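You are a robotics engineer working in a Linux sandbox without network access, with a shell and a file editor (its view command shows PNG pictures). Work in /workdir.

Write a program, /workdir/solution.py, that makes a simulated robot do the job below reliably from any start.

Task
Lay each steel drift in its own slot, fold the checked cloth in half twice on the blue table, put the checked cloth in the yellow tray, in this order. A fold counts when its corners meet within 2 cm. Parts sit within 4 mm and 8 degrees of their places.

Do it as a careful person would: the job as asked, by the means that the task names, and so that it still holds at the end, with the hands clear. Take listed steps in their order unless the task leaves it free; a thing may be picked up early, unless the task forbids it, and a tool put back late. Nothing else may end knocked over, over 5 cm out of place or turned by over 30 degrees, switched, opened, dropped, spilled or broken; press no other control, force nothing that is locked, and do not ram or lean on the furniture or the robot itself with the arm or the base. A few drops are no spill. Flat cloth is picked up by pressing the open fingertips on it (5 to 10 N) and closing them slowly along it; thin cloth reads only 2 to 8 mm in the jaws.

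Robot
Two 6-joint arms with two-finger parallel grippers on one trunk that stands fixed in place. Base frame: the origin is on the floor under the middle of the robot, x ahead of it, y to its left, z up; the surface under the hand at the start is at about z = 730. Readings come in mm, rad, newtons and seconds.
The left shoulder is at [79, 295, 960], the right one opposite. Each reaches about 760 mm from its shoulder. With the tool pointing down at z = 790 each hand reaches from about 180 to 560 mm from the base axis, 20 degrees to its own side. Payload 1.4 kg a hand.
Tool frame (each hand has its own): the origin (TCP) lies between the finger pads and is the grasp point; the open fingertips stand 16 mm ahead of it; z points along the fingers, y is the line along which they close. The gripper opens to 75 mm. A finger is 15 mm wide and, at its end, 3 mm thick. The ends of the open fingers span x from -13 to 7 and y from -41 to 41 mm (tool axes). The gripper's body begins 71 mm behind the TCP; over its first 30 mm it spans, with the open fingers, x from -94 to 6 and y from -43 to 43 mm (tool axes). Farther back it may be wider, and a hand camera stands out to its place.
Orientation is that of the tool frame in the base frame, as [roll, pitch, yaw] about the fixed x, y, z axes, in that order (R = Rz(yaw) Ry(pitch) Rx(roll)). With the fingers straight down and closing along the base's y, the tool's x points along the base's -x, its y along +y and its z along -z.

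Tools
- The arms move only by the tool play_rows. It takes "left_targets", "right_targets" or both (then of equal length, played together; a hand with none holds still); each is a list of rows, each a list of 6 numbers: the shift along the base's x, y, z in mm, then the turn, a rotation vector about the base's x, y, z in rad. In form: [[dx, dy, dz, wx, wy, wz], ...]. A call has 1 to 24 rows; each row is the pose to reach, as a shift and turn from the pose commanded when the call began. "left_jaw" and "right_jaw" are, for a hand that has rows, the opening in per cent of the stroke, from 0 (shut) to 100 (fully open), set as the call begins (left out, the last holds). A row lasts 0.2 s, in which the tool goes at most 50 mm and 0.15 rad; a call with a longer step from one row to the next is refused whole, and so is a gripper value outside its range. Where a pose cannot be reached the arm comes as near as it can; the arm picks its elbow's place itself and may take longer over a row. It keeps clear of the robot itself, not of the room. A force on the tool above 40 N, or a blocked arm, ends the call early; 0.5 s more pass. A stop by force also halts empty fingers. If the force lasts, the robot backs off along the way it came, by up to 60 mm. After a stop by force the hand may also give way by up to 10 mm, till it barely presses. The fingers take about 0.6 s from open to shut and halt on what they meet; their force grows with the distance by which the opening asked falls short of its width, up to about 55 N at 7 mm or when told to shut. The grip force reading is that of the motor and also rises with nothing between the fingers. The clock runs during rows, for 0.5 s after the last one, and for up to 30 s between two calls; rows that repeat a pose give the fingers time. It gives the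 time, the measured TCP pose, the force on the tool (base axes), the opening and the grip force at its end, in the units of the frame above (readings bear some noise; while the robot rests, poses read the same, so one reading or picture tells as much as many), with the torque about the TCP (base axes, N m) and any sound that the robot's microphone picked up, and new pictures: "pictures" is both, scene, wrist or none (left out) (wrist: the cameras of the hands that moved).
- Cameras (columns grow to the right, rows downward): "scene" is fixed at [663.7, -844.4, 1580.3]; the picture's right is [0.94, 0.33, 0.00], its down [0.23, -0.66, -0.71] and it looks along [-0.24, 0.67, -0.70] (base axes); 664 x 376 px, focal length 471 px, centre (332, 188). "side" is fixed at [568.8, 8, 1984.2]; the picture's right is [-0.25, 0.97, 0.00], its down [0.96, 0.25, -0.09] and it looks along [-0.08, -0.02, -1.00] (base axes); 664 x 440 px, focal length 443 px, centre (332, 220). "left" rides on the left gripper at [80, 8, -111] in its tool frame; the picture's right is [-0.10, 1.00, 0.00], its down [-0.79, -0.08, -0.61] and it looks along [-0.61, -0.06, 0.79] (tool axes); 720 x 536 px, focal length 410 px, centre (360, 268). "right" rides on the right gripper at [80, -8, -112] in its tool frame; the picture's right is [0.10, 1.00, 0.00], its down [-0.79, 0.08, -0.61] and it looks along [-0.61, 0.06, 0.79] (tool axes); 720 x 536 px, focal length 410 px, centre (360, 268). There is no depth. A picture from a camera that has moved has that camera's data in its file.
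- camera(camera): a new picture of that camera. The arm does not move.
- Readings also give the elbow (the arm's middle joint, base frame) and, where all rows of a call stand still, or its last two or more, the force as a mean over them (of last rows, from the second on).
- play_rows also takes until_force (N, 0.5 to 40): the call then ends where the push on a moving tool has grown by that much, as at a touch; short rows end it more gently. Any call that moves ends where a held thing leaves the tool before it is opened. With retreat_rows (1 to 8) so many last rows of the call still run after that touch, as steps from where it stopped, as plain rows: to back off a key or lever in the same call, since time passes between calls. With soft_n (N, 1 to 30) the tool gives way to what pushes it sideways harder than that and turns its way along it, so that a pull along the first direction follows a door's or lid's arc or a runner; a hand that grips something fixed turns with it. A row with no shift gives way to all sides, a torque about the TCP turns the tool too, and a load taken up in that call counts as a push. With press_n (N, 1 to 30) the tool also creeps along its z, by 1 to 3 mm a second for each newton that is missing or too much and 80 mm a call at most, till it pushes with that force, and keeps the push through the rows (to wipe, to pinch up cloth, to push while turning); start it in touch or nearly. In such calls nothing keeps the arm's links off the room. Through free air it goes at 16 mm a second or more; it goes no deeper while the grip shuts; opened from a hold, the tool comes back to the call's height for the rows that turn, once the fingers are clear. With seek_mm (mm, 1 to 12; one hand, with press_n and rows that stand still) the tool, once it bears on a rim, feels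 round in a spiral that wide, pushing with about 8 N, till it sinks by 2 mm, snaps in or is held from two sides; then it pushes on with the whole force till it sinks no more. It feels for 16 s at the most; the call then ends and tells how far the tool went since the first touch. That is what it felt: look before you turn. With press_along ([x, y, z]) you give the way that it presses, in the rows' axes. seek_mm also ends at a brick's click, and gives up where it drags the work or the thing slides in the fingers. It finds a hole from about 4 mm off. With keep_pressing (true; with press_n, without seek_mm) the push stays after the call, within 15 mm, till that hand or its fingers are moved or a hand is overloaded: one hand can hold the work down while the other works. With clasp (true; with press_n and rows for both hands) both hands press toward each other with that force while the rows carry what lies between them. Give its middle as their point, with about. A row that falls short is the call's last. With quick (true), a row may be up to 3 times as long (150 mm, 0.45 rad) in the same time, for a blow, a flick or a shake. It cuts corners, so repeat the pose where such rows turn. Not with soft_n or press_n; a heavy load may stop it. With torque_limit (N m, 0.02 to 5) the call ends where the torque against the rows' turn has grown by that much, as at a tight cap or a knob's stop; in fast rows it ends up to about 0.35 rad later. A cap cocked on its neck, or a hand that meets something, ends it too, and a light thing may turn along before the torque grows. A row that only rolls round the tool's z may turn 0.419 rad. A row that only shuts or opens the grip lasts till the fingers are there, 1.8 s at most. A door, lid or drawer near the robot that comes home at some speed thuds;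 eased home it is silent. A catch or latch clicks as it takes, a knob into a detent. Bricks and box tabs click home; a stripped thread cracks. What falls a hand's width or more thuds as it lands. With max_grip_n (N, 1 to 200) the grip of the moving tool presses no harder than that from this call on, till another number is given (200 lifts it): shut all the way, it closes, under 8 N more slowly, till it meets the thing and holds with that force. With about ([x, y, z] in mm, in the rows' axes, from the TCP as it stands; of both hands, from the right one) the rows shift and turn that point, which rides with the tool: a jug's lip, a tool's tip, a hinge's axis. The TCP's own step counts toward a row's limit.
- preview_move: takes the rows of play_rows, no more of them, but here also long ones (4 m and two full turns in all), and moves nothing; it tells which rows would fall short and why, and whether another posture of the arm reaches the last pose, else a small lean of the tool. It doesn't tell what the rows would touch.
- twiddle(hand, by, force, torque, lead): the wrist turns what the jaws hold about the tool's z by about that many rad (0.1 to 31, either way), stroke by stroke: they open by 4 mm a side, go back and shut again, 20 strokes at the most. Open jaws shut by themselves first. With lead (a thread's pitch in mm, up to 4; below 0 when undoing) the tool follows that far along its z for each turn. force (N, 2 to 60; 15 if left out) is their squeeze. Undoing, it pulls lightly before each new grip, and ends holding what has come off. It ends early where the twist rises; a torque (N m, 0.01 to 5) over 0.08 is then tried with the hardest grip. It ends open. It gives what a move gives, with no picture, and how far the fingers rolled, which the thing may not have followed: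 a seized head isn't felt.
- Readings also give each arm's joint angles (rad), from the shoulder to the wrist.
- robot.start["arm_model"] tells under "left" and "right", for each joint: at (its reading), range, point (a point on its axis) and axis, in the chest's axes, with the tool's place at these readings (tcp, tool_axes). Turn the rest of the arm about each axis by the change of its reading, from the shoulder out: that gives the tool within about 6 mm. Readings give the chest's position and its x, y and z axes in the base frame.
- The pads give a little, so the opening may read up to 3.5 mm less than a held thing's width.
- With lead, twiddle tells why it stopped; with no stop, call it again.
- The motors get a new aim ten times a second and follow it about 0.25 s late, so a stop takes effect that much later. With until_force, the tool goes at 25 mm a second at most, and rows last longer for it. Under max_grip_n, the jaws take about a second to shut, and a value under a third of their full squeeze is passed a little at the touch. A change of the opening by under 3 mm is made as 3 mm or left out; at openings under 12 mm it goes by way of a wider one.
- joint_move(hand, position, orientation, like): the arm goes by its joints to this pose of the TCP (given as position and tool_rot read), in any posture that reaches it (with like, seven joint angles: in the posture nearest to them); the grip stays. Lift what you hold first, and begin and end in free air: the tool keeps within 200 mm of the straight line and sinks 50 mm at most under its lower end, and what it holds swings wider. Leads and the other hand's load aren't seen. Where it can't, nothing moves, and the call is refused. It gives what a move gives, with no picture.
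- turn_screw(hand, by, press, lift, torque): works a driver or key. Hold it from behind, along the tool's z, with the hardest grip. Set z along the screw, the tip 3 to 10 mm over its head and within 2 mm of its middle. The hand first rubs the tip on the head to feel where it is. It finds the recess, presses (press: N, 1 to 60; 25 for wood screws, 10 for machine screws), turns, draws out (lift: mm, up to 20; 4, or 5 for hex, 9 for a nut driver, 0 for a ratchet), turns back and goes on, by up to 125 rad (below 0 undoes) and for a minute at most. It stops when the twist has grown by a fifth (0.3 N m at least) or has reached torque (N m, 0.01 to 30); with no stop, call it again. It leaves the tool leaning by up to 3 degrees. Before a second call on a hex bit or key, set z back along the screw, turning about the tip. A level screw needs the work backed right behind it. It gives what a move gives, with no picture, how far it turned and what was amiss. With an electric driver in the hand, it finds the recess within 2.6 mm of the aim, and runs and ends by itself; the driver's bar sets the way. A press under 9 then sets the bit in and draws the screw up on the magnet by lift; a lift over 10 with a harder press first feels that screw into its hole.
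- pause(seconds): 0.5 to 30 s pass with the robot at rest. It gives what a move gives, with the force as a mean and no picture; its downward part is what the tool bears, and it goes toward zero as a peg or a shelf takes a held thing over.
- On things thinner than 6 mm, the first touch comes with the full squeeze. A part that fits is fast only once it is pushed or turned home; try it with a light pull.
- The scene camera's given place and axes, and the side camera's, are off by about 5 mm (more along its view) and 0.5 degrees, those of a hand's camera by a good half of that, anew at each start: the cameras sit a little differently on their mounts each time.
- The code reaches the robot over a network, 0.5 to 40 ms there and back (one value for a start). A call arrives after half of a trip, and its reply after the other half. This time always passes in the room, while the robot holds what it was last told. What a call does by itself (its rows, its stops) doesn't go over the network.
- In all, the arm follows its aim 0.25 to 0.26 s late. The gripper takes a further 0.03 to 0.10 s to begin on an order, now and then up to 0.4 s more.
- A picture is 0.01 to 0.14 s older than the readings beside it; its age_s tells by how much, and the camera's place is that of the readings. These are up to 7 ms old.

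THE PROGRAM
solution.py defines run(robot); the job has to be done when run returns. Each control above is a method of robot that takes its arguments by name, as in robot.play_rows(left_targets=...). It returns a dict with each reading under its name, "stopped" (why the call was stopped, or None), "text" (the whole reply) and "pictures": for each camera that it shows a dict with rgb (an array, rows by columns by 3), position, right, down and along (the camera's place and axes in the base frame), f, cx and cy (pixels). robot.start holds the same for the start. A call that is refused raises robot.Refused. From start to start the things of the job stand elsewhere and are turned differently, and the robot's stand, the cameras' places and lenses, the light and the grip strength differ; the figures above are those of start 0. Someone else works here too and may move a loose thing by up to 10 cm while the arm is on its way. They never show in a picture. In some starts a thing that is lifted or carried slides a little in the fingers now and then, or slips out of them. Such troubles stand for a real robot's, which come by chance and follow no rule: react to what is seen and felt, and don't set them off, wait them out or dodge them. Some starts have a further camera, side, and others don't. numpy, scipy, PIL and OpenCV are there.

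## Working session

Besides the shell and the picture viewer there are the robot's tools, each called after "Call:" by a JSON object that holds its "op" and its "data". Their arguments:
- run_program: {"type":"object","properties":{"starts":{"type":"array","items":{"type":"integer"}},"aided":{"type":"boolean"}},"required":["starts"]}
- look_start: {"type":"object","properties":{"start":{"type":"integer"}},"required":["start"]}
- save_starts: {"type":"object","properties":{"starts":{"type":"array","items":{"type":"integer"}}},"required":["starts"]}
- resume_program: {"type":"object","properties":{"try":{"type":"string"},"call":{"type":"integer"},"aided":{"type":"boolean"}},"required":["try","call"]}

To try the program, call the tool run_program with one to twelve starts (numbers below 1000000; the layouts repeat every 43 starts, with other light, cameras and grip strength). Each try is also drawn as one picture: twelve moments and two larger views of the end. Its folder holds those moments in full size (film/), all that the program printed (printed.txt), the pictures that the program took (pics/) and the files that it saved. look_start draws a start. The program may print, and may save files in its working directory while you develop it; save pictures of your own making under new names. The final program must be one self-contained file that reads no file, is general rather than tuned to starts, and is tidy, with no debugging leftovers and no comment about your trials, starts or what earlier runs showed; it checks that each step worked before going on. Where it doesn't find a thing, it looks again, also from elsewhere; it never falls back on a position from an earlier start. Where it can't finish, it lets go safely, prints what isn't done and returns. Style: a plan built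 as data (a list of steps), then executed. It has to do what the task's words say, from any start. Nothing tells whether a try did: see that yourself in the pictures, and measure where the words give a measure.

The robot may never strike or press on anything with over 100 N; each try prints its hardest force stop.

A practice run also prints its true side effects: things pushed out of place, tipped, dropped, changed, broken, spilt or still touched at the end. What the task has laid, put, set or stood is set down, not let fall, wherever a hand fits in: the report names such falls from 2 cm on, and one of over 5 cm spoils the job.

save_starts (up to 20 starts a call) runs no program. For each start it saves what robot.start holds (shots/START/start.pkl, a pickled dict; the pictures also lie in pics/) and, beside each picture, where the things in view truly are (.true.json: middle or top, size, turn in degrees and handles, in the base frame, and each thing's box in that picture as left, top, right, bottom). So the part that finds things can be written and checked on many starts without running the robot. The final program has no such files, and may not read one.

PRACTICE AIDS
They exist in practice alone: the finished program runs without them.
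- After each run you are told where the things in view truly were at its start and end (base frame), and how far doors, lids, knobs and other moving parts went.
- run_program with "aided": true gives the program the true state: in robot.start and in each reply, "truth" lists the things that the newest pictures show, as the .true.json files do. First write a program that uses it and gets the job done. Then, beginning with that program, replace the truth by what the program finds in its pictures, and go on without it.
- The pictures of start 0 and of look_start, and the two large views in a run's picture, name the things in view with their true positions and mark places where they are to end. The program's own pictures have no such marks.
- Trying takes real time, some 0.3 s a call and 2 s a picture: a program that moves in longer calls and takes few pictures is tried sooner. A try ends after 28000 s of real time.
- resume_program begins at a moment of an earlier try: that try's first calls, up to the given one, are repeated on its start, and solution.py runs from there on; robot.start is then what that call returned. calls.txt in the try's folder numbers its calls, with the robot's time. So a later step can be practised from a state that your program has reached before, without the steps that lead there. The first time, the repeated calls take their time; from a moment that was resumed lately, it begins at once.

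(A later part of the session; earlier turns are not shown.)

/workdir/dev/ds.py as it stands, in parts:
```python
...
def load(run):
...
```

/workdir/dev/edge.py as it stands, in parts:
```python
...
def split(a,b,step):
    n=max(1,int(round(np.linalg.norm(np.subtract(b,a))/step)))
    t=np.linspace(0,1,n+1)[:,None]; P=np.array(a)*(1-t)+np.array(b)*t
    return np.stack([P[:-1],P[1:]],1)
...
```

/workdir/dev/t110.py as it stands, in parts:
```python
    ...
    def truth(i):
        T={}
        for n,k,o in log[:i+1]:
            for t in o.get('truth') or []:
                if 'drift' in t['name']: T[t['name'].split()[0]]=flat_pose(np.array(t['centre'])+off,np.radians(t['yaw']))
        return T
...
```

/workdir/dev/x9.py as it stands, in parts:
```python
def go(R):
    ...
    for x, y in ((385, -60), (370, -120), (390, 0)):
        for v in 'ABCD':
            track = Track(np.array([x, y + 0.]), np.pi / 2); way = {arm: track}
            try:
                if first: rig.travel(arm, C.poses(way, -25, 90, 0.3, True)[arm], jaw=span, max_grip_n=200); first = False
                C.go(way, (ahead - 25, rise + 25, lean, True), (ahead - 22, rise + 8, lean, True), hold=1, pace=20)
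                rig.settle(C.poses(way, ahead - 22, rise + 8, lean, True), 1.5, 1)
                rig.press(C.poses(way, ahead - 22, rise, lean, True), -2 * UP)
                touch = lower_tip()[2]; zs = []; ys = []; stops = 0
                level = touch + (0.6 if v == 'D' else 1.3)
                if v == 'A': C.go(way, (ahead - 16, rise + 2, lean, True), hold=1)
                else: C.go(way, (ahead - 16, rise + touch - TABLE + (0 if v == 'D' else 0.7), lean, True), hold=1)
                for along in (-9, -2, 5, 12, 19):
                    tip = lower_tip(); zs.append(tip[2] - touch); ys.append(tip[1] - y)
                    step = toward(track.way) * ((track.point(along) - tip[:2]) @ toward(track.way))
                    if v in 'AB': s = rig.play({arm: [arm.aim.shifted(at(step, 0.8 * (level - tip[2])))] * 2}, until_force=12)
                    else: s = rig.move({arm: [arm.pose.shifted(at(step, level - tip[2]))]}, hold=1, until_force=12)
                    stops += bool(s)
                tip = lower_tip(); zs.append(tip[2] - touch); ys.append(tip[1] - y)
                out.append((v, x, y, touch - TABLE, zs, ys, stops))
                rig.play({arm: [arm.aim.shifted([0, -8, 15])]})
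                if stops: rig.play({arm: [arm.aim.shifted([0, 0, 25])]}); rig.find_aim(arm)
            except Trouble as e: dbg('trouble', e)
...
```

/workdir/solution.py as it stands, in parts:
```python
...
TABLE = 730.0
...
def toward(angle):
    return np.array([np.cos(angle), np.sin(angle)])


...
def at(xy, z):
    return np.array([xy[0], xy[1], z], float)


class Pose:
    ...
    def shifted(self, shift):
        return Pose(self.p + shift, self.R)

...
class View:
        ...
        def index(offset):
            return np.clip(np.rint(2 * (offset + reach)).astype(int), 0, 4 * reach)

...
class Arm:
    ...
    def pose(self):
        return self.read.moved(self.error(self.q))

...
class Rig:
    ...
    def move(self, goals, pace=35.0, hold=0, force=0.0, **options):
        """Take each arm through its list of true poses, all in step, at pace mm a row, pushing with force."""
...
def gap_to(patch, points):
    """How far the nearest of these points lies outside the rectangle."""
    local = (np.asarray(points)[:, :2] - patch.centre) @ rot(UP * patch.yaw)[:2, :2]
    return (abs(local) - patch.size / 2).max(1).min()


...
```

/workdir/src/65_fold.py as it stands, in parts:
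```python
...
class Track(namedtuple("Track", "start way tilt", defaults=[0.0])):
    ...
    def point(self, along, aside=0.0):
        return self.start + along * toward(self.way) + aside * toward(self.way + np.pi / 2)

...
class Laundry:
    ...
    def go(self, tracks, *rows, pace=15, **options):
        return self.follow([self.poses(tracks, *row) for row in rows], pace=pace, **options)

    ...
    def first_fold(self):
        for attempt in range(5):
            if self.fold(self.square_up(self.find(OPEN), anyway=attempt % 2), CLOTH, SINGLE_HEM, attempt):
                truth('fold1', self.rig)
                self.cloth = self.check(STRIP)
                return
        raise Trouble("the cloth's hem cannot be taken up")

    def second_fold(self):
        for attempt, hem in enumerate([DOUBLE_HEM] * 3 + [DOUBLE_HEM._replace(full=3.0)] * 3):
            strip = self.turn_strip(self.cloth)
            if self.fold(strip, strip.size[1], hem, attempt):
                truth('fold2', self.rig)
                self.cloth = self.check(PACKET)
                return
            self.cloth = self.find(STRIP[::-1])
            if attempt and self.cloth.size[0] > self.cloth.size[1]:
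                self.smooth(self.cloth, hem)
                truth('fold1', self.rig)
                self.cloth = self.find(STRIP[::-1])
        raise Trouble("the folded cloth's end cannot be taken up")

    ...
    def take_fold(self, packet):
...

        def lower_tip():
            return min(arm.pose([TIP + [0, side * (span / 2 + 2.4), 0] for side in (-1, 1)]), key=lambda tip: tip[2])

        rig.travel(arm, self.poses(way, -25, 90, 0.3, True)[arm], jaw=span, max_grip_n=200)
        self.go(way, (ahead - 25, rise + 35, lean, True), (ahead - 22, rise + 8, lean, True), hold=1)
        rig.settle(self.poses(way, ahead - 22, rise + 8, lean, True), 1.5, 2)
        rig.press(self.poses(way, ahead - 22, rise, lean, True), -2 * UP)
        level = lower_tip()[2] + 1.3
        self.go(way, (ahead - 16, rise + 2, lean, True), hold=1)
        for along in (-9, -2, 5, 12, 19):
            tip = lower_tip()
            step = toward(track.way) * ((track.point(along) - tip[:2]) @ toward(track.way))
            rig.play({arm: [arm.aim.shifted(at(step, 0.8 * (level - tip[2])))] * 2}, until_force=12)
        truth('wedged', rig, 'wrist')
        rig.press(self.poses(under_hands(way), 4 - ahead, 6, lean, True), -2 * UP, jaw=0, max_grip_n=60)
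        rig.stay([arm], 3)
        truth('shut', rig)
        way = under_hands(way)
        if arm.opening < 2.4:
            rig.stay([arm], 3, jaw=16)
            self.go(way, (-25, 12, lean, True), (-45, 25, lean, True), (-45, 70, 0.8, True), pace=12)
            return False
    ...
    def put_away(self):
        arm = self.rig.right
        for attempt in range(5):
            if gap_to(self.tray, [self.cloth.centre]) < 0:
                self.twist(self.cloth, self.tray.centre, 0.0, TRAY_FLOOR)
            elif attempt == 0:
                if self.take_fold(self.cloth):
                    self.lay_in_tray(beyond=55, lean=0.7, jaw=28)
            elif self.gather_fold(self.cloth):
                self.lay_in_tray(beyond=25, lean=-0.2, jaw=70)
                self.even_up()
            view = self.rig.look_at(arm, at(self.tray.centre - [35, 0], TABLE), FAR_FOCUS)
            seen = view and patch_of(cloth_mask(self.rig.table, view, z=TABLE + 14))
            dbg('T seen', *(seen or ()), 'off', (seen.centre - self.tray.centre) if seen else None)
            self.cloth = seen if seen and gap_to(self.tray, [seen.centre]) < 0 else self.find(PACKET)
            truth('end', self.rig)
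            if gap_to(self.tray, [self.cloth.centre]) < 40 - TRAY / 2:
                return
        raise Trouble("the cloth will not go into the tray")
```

```bash
cd /workdir && python3 - <<'E'
p='src/65_fold.py'; s=open(p).read()
old=s[s.index("        level = lower_tip()[2] + 1.3\n"):s.index("        truth('wedged'")]
new='''        touch = lower_tip()[2]
        self.go(way, (ahead - 16, rise + touch - TABLE + 0.7, lean, True), hold=1)
        for along in (-9, -2, 5, 12, 19):
            tip = lower_tip()
            step = toward(track.way) * ((track.point(along) - tip[:2]) @ toward(track.way))
            rig.move({arm: [arm.pose.shifted(at(step, touch + 1.3 - tip[2]))]}, hold=1, until_force=12)
'''
s=s.replace(old,new)
s=s.replace('''        for attempt in range(5):
            if gap_to(self.tray, [self.cloth.centre]) < 0:''','''        for attempt in range(6):
            if gap_to(self.tray, [self.cloth.centre]) < 0:''')
s=s.replace("            elif attempt == 0:\n","            elif attempt < 2:\n")
open(p,'w').write(s)
import pickle
print([(r[0],r[1],r[2],r[6]) for r in pickle.load(open('runs/141_start571/wedge.pkl','rb'))])
E
./mkfinal.sh; awk 'length>120' solution.py; diff dev/final_v4.py solution.py; cp solution.py dev/final_v5.py
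```

```text
[('A', 385, -60, 0), ('B', 385, -60, 1), ('C', 385, -60, 1), ('D', 385, -60, 1), ('A', 370, -120, 0), ('B', 370, -120, 0), ('C', 370, -120, 0), ('D', 370, -120, 0), ('A', 390, 0, 1), ('B', 390, 0, 1), ('C', 390, 0, 1), ('D', 390, 0, 1)]
1810,1811c1810,1811
<         level = lower_tip()[2] + 1.3
<         self.go(way, (ahead - 16, rise + 2, lean, True), hold=1)
---
>         touch = lower_tip()[2]
>         self.go(way, (ahead - 16, rise + touch - TABLE + 0.7, lean, True), hold=1)
1815c1815
<             rig.play({arm: [arm.aim.shifted(at(step, 0.8 * (level - tip[2])))] * 2}, until_force=12)
---
>             rig.move({arm: [arm.pose.shifted(at(step, touch + 1.3 - tip[2]))]}, hold=1, until_force=12)
1867c1867
<         for attempt in range(5):
---
>         for attempt in range(6):
1870c1870
<             elif attempt == 0:
---
>             elif attempt < 2:
```

Call:
{"op": "run_program", "data": {"starts": [1120,1124,1127,1131,1134,1138,1142,1146,1149,1153,1157,1160]}}

```text
start 1120: the program ran to its end; ended at 515 s after 265 calls; force stops 0; side effects: none; picture: runs/142_start1120/film.png
truly, at the start (base frame, mm): long drift middle [417.0, 245.0, 738.0], turned -92.0 degrees; medium drift middle [348.0, 169.0, 738.0], turned -107.0 degrees; short drift middle [458.0, 225.0, 738.0], turned -96.0 degrees; stubby drift middle [460.0, 394.0, 738.0], turned 103.0 degrees; tiny drift middle [477.0, 118.0, 738.0], turned -103.0 degrees; checked cloth middle [516.0, -73.0, 731.0], its own corners [[341.0, 63.0, 731.0], [384.0, -250.0, 731.0], [694.0, -208.0, 731.0], [653.0, 104.0, 731.0]], 100% lying open; blue table top [595.0, -15.0, 730.0], turned -90.0 degrees; yellow tray top [495.0, -387.0, 734.0], turned -93.0 degrees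; yellow tray middle [495.0, -387.0, 745.0], turned -93.0 degrees
truly, at the end (base frame, mm): long drift middle [629.0, 335.0, 754.0], turned 0.0 degrees; medium drift middle [629.0, 289.0, 754.0], turned 0.0 degrees; short drift middle [629.0, 241.0, 754.0], turned 0.0 degrees; stubby drift middle [629.0, 192.0, 754.0], turned 0.0 degrees; tiny drift middle [629.0, 144.0, 754.0], turned 0.0 degrees; checked cloth middle [496.0, -385.0, 738.0], its own corners [[573.0, -319.0, 736.0], [577.0, -315.0, 740.0], [577.0, -319.0, 746.0], [575.0, -321.0, 735.0]], 27% lying open; blue table top [595.0, -15.0, 730.0], turned -90.0 degrees; yellow tray top [495.0, -387.0, 734.0], turned -93.0 degrees; yellow tray middle [495.0, -387.0, 745.0], turned -93.0 degrees; door middle [-149.0, 522.0, 999.0], turned to 0.0 degrees (shut 0.0, open 100.0)
truly, parts that move: door turns from 0 (shut) to 100 (open) degrees: 0 at the start, 0 to 0 on the way, 0 at the end
The drifts lie in their slots, and the folded cloth lies in the tray.

start 1124: the program ran to its end; ended at 649 s after 342 calls; force stops 0; side effects: none; picture: runs/142_start1124/film.png
truly, at the start (base frame, mm): long drift middle [272.0, 142.0, 738.0], turned 101.0 degrees; medium drift middle [303.0, 372.0, 738.0], turned 98.0 degrees; short drift middle [369.0, 146.0, 738.0], turned 103.0 degrees; stubby drift middle [476.0, 326.0, 738.0], turned -89.0 degrees; tiny drift middle [366.0, 306.0, 738.0], turned 103.0 degrees; checked cloth middle [485.0, -85.0, 731.0], its own corners [[312.0, 53.0, 731.0], [350.0, -260.0, 731.0], [662.0, -223.0, 731.0], [624.0, 91.0, 731.0]], 100% lying open; blue table top [545.0, -15.0, 730.0], turned -90.0 degrees; yellow tray top [534.0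, -403.0, 734.0], turned -94.0 degrees
truly, at the end (base frame, mm): long drift middle [579.0, 335.0, 754.0], turned -180.0 degrees; medium drift middle [579.0, 288.0, 754.0], turned 0.0 degrees; short drift middle [579.0, 240.0, 754.0], turned 180.0 degrees; stubby drift middle [579.0, 192.0, 754.0], turned 0.0 degrees; tiny drift middle [579.0, 143.0, 754.0], turned 0.0 degrees; checked cloth middle [534.0, -411.0, 738.0], its own corners [[617.0, -352.0, 736.0], [621.0, -347.0, 740.0], [623.0, -351.0, 740.0], [619.0, -354.0, 735.0]], 27% lying open; blue table top [545.0, -15.0, 730.0], turned -90.0 degrees; yellow tray top [534.0, -403.0, 734.0], turned -94.0 degrees; yellow tray middle [534.0, -403.0, 745.0], turned -94.0 degrees
truly, parts that move: top tool chest drawer slides from 0 (shut) to 375 (open) mm: 0 at the start, 0 to 0 on the way, 0 at the end
The drifts lie in their slots, and the folded cloth lies in the tray.

start 1127: the program ran to its end; ended at 501 s after 263 calls; force stops 0; side effects: none; picture: runs/142_start1127/film.png
truly, at the start (base frame, mm): long drift middle [384.0, 300.0, 738.0], turned -101.0 degrees; medium drift middle [305.0, 194.0, 738.0], turned -117.0 degrees; short drift middle [472.0, 433.0, 738.0], turned -145.0 degrees; stubby drift middle [292.0, 394.0, 738.0], turned -49.0 degrees; tiny drift middle [446.0, 224.0, 738.0], turned -64.0 degrees; checked cloth middle [485.0, -35.0, 731.0], its own corners [[312.0, 103.0, 731.0], [350.0, -210.0, 731.0], [662.0, -173.0, 731.0], [625.0, 141.0, 731.0]], 100% lying open; blue table top [545.0, 35.0, 730.0], turned -90.0 degrees; yellow tray top [568.0, -346.0, 734.0], turned -90.0 degrees
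truly, at the end (base frame, mm): long drift middle [579.0, 388.0, 755.0], turned 0.0 degrees; medium drift middle [579.0, 337.0, 754.0], turned 0.0 degrees; short drift middle [579.0, 291.0, 754.0], turned 180.0 degrees; stubby drift middle [579.0, 243.0, 754.0], turned 0.0 degrees; tiny drift middle [579.0, 194.0, 754.0], turned 0.0 degrees; checked cloth middle [561.0, -359.0, 738.0], its own corners [[636.0, -289.0, 736.0], [641.0, -287.0, 740.0], [643.0, -291.0, 741.0], [639.0, -291.0, 735.0]], 26% lying open; blue table top [545.0, 35.0, 730.0], turned -90.0 degrees; yellow tray top [568.0, -346.0, 734.0], turned -90.0 degrees; yellow tray middle [568.0, -346.0, 745.0], turned -90.0 degrees
truly, parts that move: second tool chest drawer slides from 0 (shut) to 375 (open) mm: 0 at the start, 0 to 0 on the way, 0 at the end
The drifts lie in their slots, and the folded cloth lies in the tray.

start 1131: the program ran to its end; ended at 819 s after 414 calls; force stops 0; side effects: none; picture: runs/142_start1131/film.png
truly, at the start (base frame, mm): long drift middle [405.0, 260.0, 738.0], turned -92.0 degrees; medium drift middle [345.0, 279.0, 738.0], turned 89.0 degrees; short drift middle [493.0, 304.0, 738.0], turned 147.0 degrees; stubby drift middle [517.0, 441.0, 738.0], turned -161.0 degrees; tiny drift middle [435.0, 131.0, 738.0], turned -5.0 degrees; checked cloth middle [535.0, -35.0, 731.0], its own corners [[362.0, 103.0, 731.0], [400.0, -210.0, 731.0], [712.0, -173.0, 731.0], [675.0, 141.0, 731.0]], 100% lying open; blue table top [595.0, 35.0, 730.0], turned -90.0 degrees; yellow tray top [587.0, -355.0, 734.0], turned -87.0 degrees
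truly, at the end (base frame, mm): long drift middle [629.0, 385.0, 754.0], turned 0.0 degrees; medium drift middle [629.0, 338.0, 754.0], turned 0.0 degrees; short drift middle [629.0, 291.0, 754.0], turned -180.0 degrees; stubby drift middle [629.0, 243.0, 754.0], turned 178.0 degrees; tiny drift middle [629.0, 195.0, 754.0], turned 0.0 degrees; checked cloth middle [591.0, -343.0, 738.0], its own corners [[671.0, -273.0, 736.0], [669.0, -274.0, 741.0], [665.0, -287.0, 753.0], [672.0, -278.0, 735.0]], 26% lying open; blue table top [595.0, 35.0, 730.0], turned -90.0 degrees; yellow tray top [587.0, -355.0, 734.0], turned -87.0 degrees; yellow tray middle [587.0, -355.0, 745.0], turned -87.0 degrees
truly, parts that move: second tool chest drawer slides from 0 (shut) to 375 (open) mm: 0 at the start, 0 to 0 on the way, 0 at the end; third tool chest drawer slides from 0 (shut) to 375 (open) mm: 0 at the start, 0 to 0 on the way, 0 at the end; top tool chest drawer slides from 0 (shut) to 375 (open) mm: 0 at the start, 0 to 0 on the way, 0 at the end
The drifts lie in their slots, and the folded cloth lies in the tray.

start 1134: the program ran to its end; ended at 486 s after 264 calls; force stops 0; side effects: none; picture: runs/142_start1134/film.png
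truly, at the start (base frame, mm): long drift middle [410.0, 280.0, 738.0], turned -90.0 degrees; medium drift middle [342.0, 244.0, 738.0], turned 125.0 degrees; short drift middle [388.0, 392.0, 738.0], turned -170.0 degrees; stubby drift middle [509.0, 379.0, 738.0], turned -103.0 degrees; tiny drift middle [445.0, 149.0, 738.0], turned -92.0 degrees; checked cloth middle [505.0, -25.0, 731.0], its own corners [[325.0, 105.0, 731.0], [378.0, -207.0, 731.0], [688.0, -155.0, 731.0], [636.0, 157.0, 731.0]], 100% lying open; blue table top [595.0, 35.0, 730.0], turned -90.0 degrees; yellow tray top [613.0, -318.0, 734.0], turned -90.0 degrees
truly, at the end (base frame, mm): long drift middle [629.0, 385.0, 754.0], turned 0.0 degrees; medium drift middle [629.0, 338.0, 754.0], turned 180.0 degrees; short drift middle [629.0, 289.0, 754.0], turned -180.0 degrees; stubby drift middle [629.0, 241.0, 754.0], turned -179.0 degrees; tiny drift middle [629.0, 195.0, 754.0], turned 0.0 degrees; checked cloth middle [609.0, -328.0, 738.0], its own corners [[689.0, -264.0, 736.0], [692.0, -262.0, 740.0], [693.0, -264.0, 741.0], [692.0, -266.0, 735.0]], 26% lying open; blue table top [595.0, 35.0, 730.0], turned -90.0 degrees; yellow tray top [613.0, -318.0, 734.0], turned -90.0 degrees
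The drifts lie in their slots, and the folded cloth lies in the tray.

start 1138: the program ran to its end; ended at 588 s after 312 calls; force stops 0; side effects: none; picture: runs/142_start1138/film.png
truly, at the start (base frame, mm): long drift middle [435.0, 348.0, 738.0], turned -90.0 degrees; medium drift middle [336.0, 382.0, 738.0], turned -89.0 degrees; short drift middle [396.0, 190.0, 738.0], turned 171.0 degrees; stubby drift middle [479.0, 509.0, 738.0], turned 40.0 degrees; tiny drift middle [482.0, 251.0, 738.0], turned 84.0 degrees; checked cloth middle [485.0, 15.0, 731.0], its own corners [[312.0, 153.0, 731.0], [350.0, -160.0, 731.0], [662.0, -123.0, 731.0], [625.0, 191.0, 731.0]], 100% lying open; blue table top [545.0, 85.0, 730.0], turned -90.0 degrees; yellow tray top [602.0, -293.0, 734.0], turned -91.0 degrees
truly, at the end (base frame, mm): long drift middle [579.0, 435.0, 754.0], turned 0.0 degrees; medium drift middle [579.0, 387.0, 754.0], turned 0.0 degrees; short drift middle [579.0, 339.0, 754.0], turned -180.0 degrees; stubby drift middle [579.0, 291.0, 754.0], turned 0.0 degrees; tiny drift middle [579.0, 243.0, 754.0], turned 0.0 degrees; checked cloth middle [601.0, -295.0, 738.0], its own corners [[679.0, -230.0, 736.0], [689.0, -230.0, 739.0], [689.0, -235.0, 740.0], [683.0, -234.0, 735.0]], 27% lying open; blue table top [545.0, 85.0, 730.0], turned -90.0 degrees; yellow tray top [602.0, -293.0, 734.0], turned -91.0 degrees; yellow tray middle [602.0, -293.0, 745.0], turned -91.0 degrees
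The drifts lie in their slots, and the folded cloth lies in the tray.

start 1142: the program ran to its end; ended at 526 s after 275 calls; force stops 0; side effects: none; picture: runs/142_start1142/film.png
truly, at the start (base frame, mm): long drift middle [278.0, 188.0, 738.0], turned -90.0 degrees; medium drift middle [344.0, 139.0, 738.0], turned -89.0 degrees; short drift middle [475.0, 372.0, 738.0], turned 73.0 degrees; stubby drift middle [354.0, 256.0, 738.0], turned 4.0 degrees; tiny drift middle [359.0, 345.0, 738.0], turned 65.0 degrees; checked cloth middle [466.0, -84.0, 731.0], its own corners [[287.0, 47.0, 731.0], [339.0, -265.0, 731.0], [648.0, -214.0, 731.0], [598.0, 97.0, 731.0]], 100% lying open; blue table top [545.0, -15.0, 730.0], turned -90.0 degrees; yellow tray top [428.0, -382.0, 734.0], turned -88.0 degrees; yellow tray middle [428.0, -382.0, 745.0], turned -88.0 degrees
truly, at the end (base frame, mm): long drift middle [580.0, 337.0, 754.0], turned 0.0 degrees; medium drift middle [579.0, 288.0, 754.0], turned 0.0 degrees; short drift middle [579.0, 240.0, 754.0], turned 0.0 degrees; stubby drift middle [579.0, 192.0, 754.0], turned 0.0 degrees; tiny drift middle [579.0, 143.0, 754.0], turned 0.0 degrees; checked cloth middle [436.0, -382.0, 738.0], its own corners [[508.0, -308.0, 737.0], [515.0, -306.0, 738.0], [513.0, -308.0, 740.0], [511.0, -312.0, 735.0]], 28% lying open; blue table top [545.0, -15.0, 730.0], turned -90.0 degrees; yellow tray top [428.0, -382.0, 734.0], turned -88.0 degrees; yellow tray middle [428.0, -382.0, 745.0], turned -88.0 degrees
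The drifts lie in their slots, and the folded cloth lies in the tray.

start 1146: the program ran to its end; ended at 656 s after 342 calls; force stops 0; side effects: none; picture: runs/142_start1146/film.png
truly, at the start (base frame, mm): long drift middle [372.0, 280.0, 738.0], turned -92.0 degrees; medium drift middle [300.0, 247.0, 738.0], turned 84.0 degrees; short drift middle [368.0, 124.0, 738.0], turned -106.0 degrees; stubby drift middle [507.0, 406.0, 738.0], turned -40.0 degrees; tiny drift middle [451.0, 133.0, 738.0], turned -75.0 degrees; checked cloth middle [473.0, -68.0, 731.0], its own corners [[305.0, 78.0, 731.0], [329.0, -237.0, 731.0], [642.0, -214.0, 731.0], [619.0, 101.0, 731.0]], 100% lying open; blue table top [545.0, -15.0, 730.0], turned -90.0 degrees; yellow tray top [530.0, -381.0, 734.0], turned -86.0 degrees; yellow tray middle [530.0, -381.0, 745.0], turned -86.0 degrees
truly, at the end (base frame, mm): long drift middle [579.0, 335.0, 754.0], turned 0.0 degrees; medium drift middle [579.0, 289.0, 754.0], turned 0.0 degrees; short drift middle [579.0, 241.0, 754.0], turned 0.0 degrees; stubby drift middle [579.0, 192.0, 754.0], turned 0.0 degrees; tiny drift middle [579.0, 145.0, 754.0], turned 0.0 degrees; checked cloth middle [535.0, -389.0, 738.0], its own corners [[608.0, -316.0, 736.0], [610.0, -313.0, 740.0], [610.0, -315.0, 741.0], [611.0, -319.0, 735.0]], 27% lying open; blue table top [545.0, -15.0, 730.0], turned -90.0 degrees; yellow tray top [530.0, -381.0, 734.0], turned -86.0 degrees; yellow tray middle [530.0, -381.0, 745.0], turned -86.0 degrees
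The drifts lie in their slots, and the folded cloth lies in the tray.

start 1149: the program ran to its end; ended at 515 s after 269 calls; force stops 0; side effects: none; picture: runs/142_start1149/film.png
truly, at the start (base frame, mm): long drift middle [321.0, 123.0, 738.0], turned -163.0 degrees; medium drift middle [323.0, 281.0, 738.0], turned 152.0 degrees; short drift middle [448.0, 374.0, 738.0], turned 105.0 degrees; stubby drift middle [463.0, 241.0, 738.0], turned 63.0 degrees; tiny drift middle [331.0, 201.0, 738.0], turned -14.0 degrees; checked cloth middle [485.0, -85.0, 731.0], its own corners [[312.0, 53.0, 731.0], [350.0, -260.0, 731.0], [662.0, -223.0, 731.0], [624.0, 91.0, 731.0]], 100% lying open; blue table top [545.0, -15.0, 730.0], turned -90.0 degrees; yellow tray top [557.0, -367.0, 734.0], turned -90.0 degrees
truly, at the end (base frame, mm): long drift middle [579.0, 336.0, 754.0], turned 180.0 degrees; medium drift middle [579.0, 288.0, 754.0], turned 180.0 degrees; short drift middle [579.0, 240.0, 754.0], turned 0.0 degrees; stubby drift middle [579.0, 192.0, 754.0], turned 0.0 degrees; tiny drift middle [579.0, 144.0, 754.0], turned 0.0 degrees; checked cloth middle [558.0, -369.0, 739.0], its own corners [[633.0, -300.0, 736.0], [636.0, -296.0, 741.0], [638.0, -300.0, 741.0], [636.0, -303.0, 735.0]], 26% lying open; blue table top [545.0, -15.0, 730.0], turned -90.0 degrees; yellow tray top [557.0, -367.0, 734.0], turned -90.0 degrees; yellow tray middle [557.0, -367.0, 745.0], turned -90.0 degrees
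The drifts lie in their slots, and the folded cloth lies in the tray.

start 1153: the program ran to its end; ended at 477 s after 260 calls; force stops 0; side effects: none; picture: runs/142_start1153/film.png
truly, at the start (base frame, mm): long drift middle [375.0, 453.0, 738.0], turned 81.0 degrees; medium drift middle [308.0, 369.0, 738.0], turned 74.0 degrees; short drift middle [396.0, 264.0, 738.0], turned -86.0 degrees; stubby drift middle [453.0, 482.0, 738.0], turned 109.0 degrees; tiny drift middle [456.0, 323.0, 738.0], turned -109.0 degrees; checked cloth middle [465.0, 6.0, 731.0], its own corners [[289.0, 140.0, 731.0], [334.0, -172.0, 731.0], [645.0, -128.0, 731.0], [601.0, 184.0, 731.0]], 100% lying open; blue table top [545.0, 85.0, 730.0], turned -90.0 degrees; yellow tray top [529.0, -282.0, 734.0], turned -86.0 degrees; yellow tray middle [529.0, -282.0, 745.0], turned -86.0 degrees
truly, at the end (base frame, mm): long drift middle [579.0, 435.0, 754.0], turned 0.0 degrees; medium drift middle [579.0, 387.0, 754.0], turned 0.0 degrees; short drift middle [579.0, 340.0, 754.0], turned 0.0 degrees; stubby drift middle [579.0, 292.0, 754.0], turned 0.0 degrees; tiny drift middle [579.0, 244.0, 754.0], turned 0.0 degrees; checked cloth middle [528.0, -275.0, 738.0], its own corners [[592.0, -197.0, 736.0], [595.0, -191.0, 741.0], [597.0, -192.0, 743.0], [597.0, -201.0, 735.0]], 27% lying open; blue table top [545.0, 85.0, 730.0], turned -90.0 degrees; yellow tray top [529.0, -282.0, 734.0], turned -86.0 degrees; yellow tray middle [529.0, -282.0, 745.0], turned -86.0 degrees
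The drifts lie in their slots, and the folded cloth lies in the tray.

start 1157: the program ran to its end; ended at 549 s after 290 calls; force stops 0; side effects: none; picture: runs/142_start1157/film.png
truly, at the start (base frame, mm): long drift middle [409.0, 303.0, 738.0], turned -87.0 degrees; medium drift middle [454.0, 397.0, 738.0], turned -86.0 degrees; short drift middle [362.0, 358.0, 738.0], turned -83.0 degrees; stubby drift middle [501.0, 365.0, 738.0], turned -79.0 degrees; tiny drift middle [521.0, 165.0, 738.0], turned -79.0 degrees; checked cloth middle [580.0, -30.0, 731.0], its own corners [[409.0, 111.0, 731.0], [442.0, -203.0, 731.0], [755.0, -170.0, 731.0], [722.0, 144.0, 731.0]], 100% lying open; blue table top [595.0, 35.0, 730.0], turned -90.0 degrees; yellow tray top [592.0, -335.0, 734.0], turned -89.0 degrees
truly, at the end (base frame, mm): long drift middle [629.0, 386.0, 754.0], turned 0.0 degrees; medium drift middle [629.0, 337.0, 754.0], turned 0.0 degrees; short drift middle [629.0, 291.0, 754.0], turned 0.0 degrees; stubby drift middle [629.0, 242.0, 754.0], turned 0.0 degrees; tiny drift middle [629.0, 194.0, 754.0], turned 0.0 degrees; checked cloth middle [593.0, -339.0, 738.0], its own corners [[676.0, -275.0, 736.0], [674.0, -269.0, 739.0], [675.0, -274.0, 740.0], [678.0, -279.0, 735.0]], 26% lying open; blue table top [595.0, 35.0, 730.0], turned -90.0 degrees; yellow tray top [592.0, -335.0, 734.0], turned -89.0 degrees; yellow tray middle [592.0, -335.0, 745.0], turned -89.0 degrees
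The drifts lie in their slots, and the folded cloth lies in the tray.

start 1160: the program ran to its end; ended at 625 s after 334 calls; force stops 0; side effects: none; picture: runs/142_start1160/film.png
truly, at the start (base frame, mm): long drift middle [368.0, 264.0, 738.0], turned -91.0 degrees; medium drift middle [303.0, 327.0, 738.0], turned -79.0 degrees; short drift middle [444.0, 231.0, 738.0], turned 48.0 degrees; stubby drift middle [446.0, 320.0, 738.0], turned -24.0 degrees; tiny drift middle [434.0, 458.0, 738.0], turned -129.0 degrees; checked cloth middle [465.0, -46.0, 731.0], its own corners [[291.0, 91.0, 731.0], [331.0, -222.0, 731.0], [642.0, -183.0, 731.0], [604.0, 130.0, 731.0]], 100% lying open; blue table top [545.0, 35.0, 730.0], turned -90.0 degrees; yellow tray top [509.0, -340.0, 734.0], turned -95.0 degrees
truly, at the end (base frame, mm): long drift middle [579.0, 385.0, 754.0], turned 0.0 degrees; medium drift middle [579.0, 338.0, 754.0], turned 0.0 degrees; short drift middle [579.0, 291.0, 754.0], turned 0.0 degrees; stubby drift middle [579.0, 243.0, 754.0], turned 0.0 degrees; tiny drift middle [579.0, 195.0, 754.0], turned 0.0 degrees; checked cloth middle [517.0, -342.0, 739.0], its own corners [[599.0, -282.0, 736.0], [599.0, -268.0, 748.0], [599.0, -288.0, 740.0], [597.0, -280.0, 735.0]], 27% lying open; blue table top [545.0, 35.0, 730.0], turned -90.0 degrees; yellow tray top [509.0, -340.0, 734.0], turned -95.0 degrees; yellow tray middle [509.0, -340.0, 745.0], turned -95.0 degrees
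The drifts lie in their slots, and the folded cloth lies in the tray.
```

```bash
cd /workdir; python3 - <<'E'
import glob,cv2,numpy as np,json
rows=[]
for s in (1131,1160):
    print(s,[f.split('/')[-1][:-4] for f in sorted(glob.glob(f'runs/142_start{s}/pics/*.png'))][-52:])
    fs=sorted(glob.glob(f'runs/142_start{s}/pics/*_scene.png'))[-9:]+sorted(glob.glob(f'runs/142_start{s}/pics/*_right.png'))[-1:]
    for f in fs:
        im=cv2.imread(f)
        if 'scene' in f:
            j=json.load(open(f[:-4]+'.json')); p={k:np.array(v) for k,v in j.items() if k in('position','right','down','along','f','cx','cy')}
            X=np.array([470,-10,730.]); q=X-p['position']; u=p['f']*(q@p['right'])/(q@p['along'])+p['cx']; v=p['f']*(q@p['down'])/(q@p['along'])+p['cy']
            k=2.7; im=cv2.warpAffine(im,np.array([[k,0,200-k*u],[0,k,135-k*v]]),(400,270),flags=cv2.INTER_CUBIC)
        else: im=cv2.resize(im[:360,100:620],(400,270))
        cv2.putText(im,f'{s} '+f.split('/')[-1],(5,18),0,0.6,(0,255,0),2); rows.append(im)
cv2.imwrite('dev/m1.png',np.vstack([np.hstack(rows[i:i+5]) for i in range(0,20,5)]))
E
```

```text
1131 ['216_right', '219_scene', '221_scene', '230_scene', '239_scene', '242_left', '243_right', '253_left', '253_right', '255_left', '255_right', '257_left', '257_right', '260_left', '260_right', '269_scene', '283_scene', '286_left', '287_right', '289_scene', '292_left', '293_right', '302_left', '302_right', '308_scene', '318_scene', '326_scene', '329_left', '330_right', '339_left', '339_right', '345_scene', '356_scene', '364_scene', '367_left', '368_right', '376_left', '376_right', '378_left', '378_right', '380_left', '380_right', '385_left', '385_right', '394_scene', '396_scene', '398_right', '401_scene', '409_scene', '426_right', '428_scene', '451_right']
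1160 ['169_left', '171_left', '174_left', '176_left', '189_left', '192_left', '194_left', '196_left', '198_left', '200_left', '203_left', '211_left', '222_left', '227_scene', '229_right', '232_scene', '234_scene', '242_scene', '245_left', '246_right', '256_left', '256_right', '258_left', '258_right', '260_left', '260_right', '264_left', '264_right', '273_scene', '283_scene', '286_left', '287_right', '294_left', '294_right', '300_scene', '308_scene', '311_left', '312_right', '321_left', '321_right', '324_left', '324_right', '326_left', '326_right', '330_left', '330_right', '340_scene', '342_scene', '344_right', '347_scene', '355_scene', '375_right']
```

View /workdir/dev/m1.png

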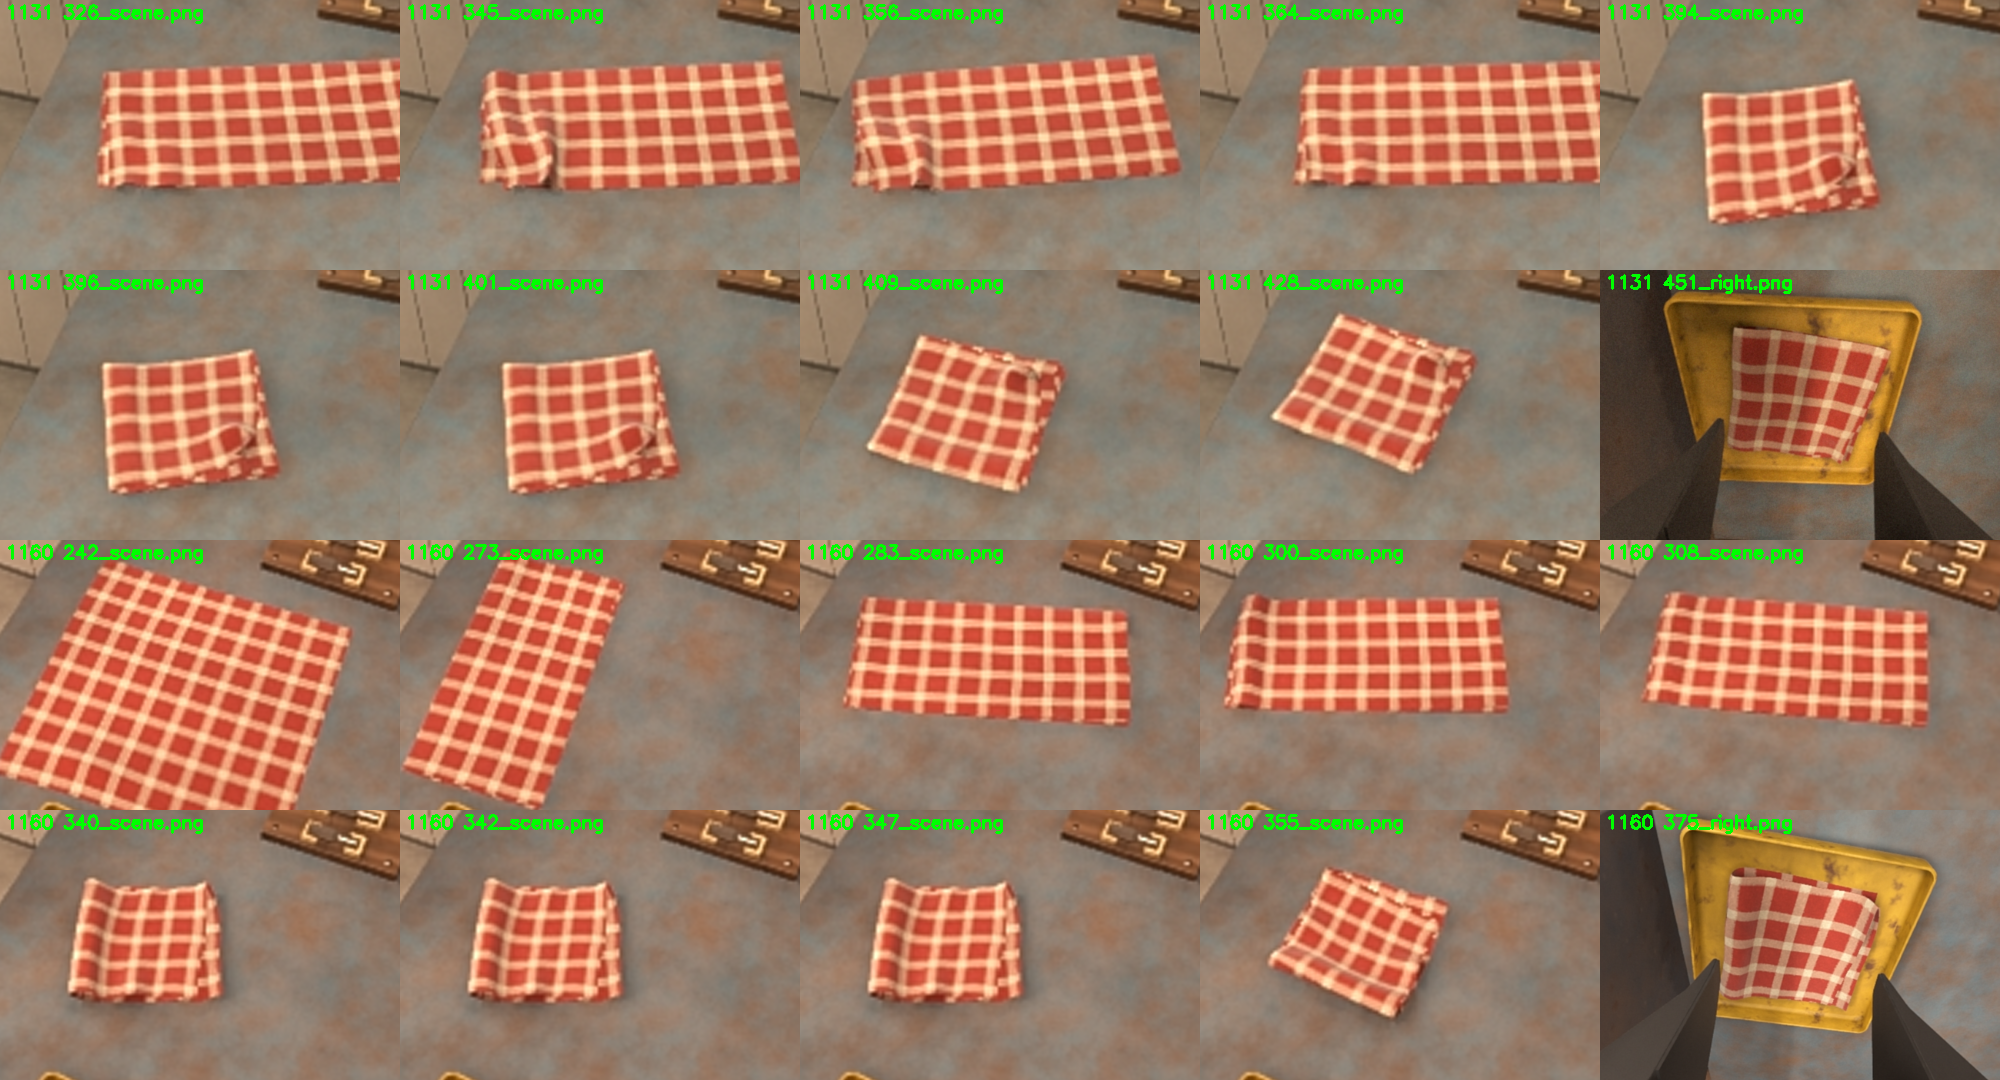

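```bash
cd /workdir && sed -i 's/            if attempt and self.cloth.size\[0\] > self.cloth.size\[1\]:/            if self.cloth.size[0] > self.cloth.size[1]:/' src/65_fold.py && ./mkfinal.sh; diff dev/final_v5.py solution.py; awk 'length>120' solution.py; cp solution.py dev/final_v6.py
```

```text
1783c1783
<             if attempt and self.cloth.size[0] > self.cloth.size[1]:
---
>             if self.cloth.size[0] > self.cloth.size[1]:
```

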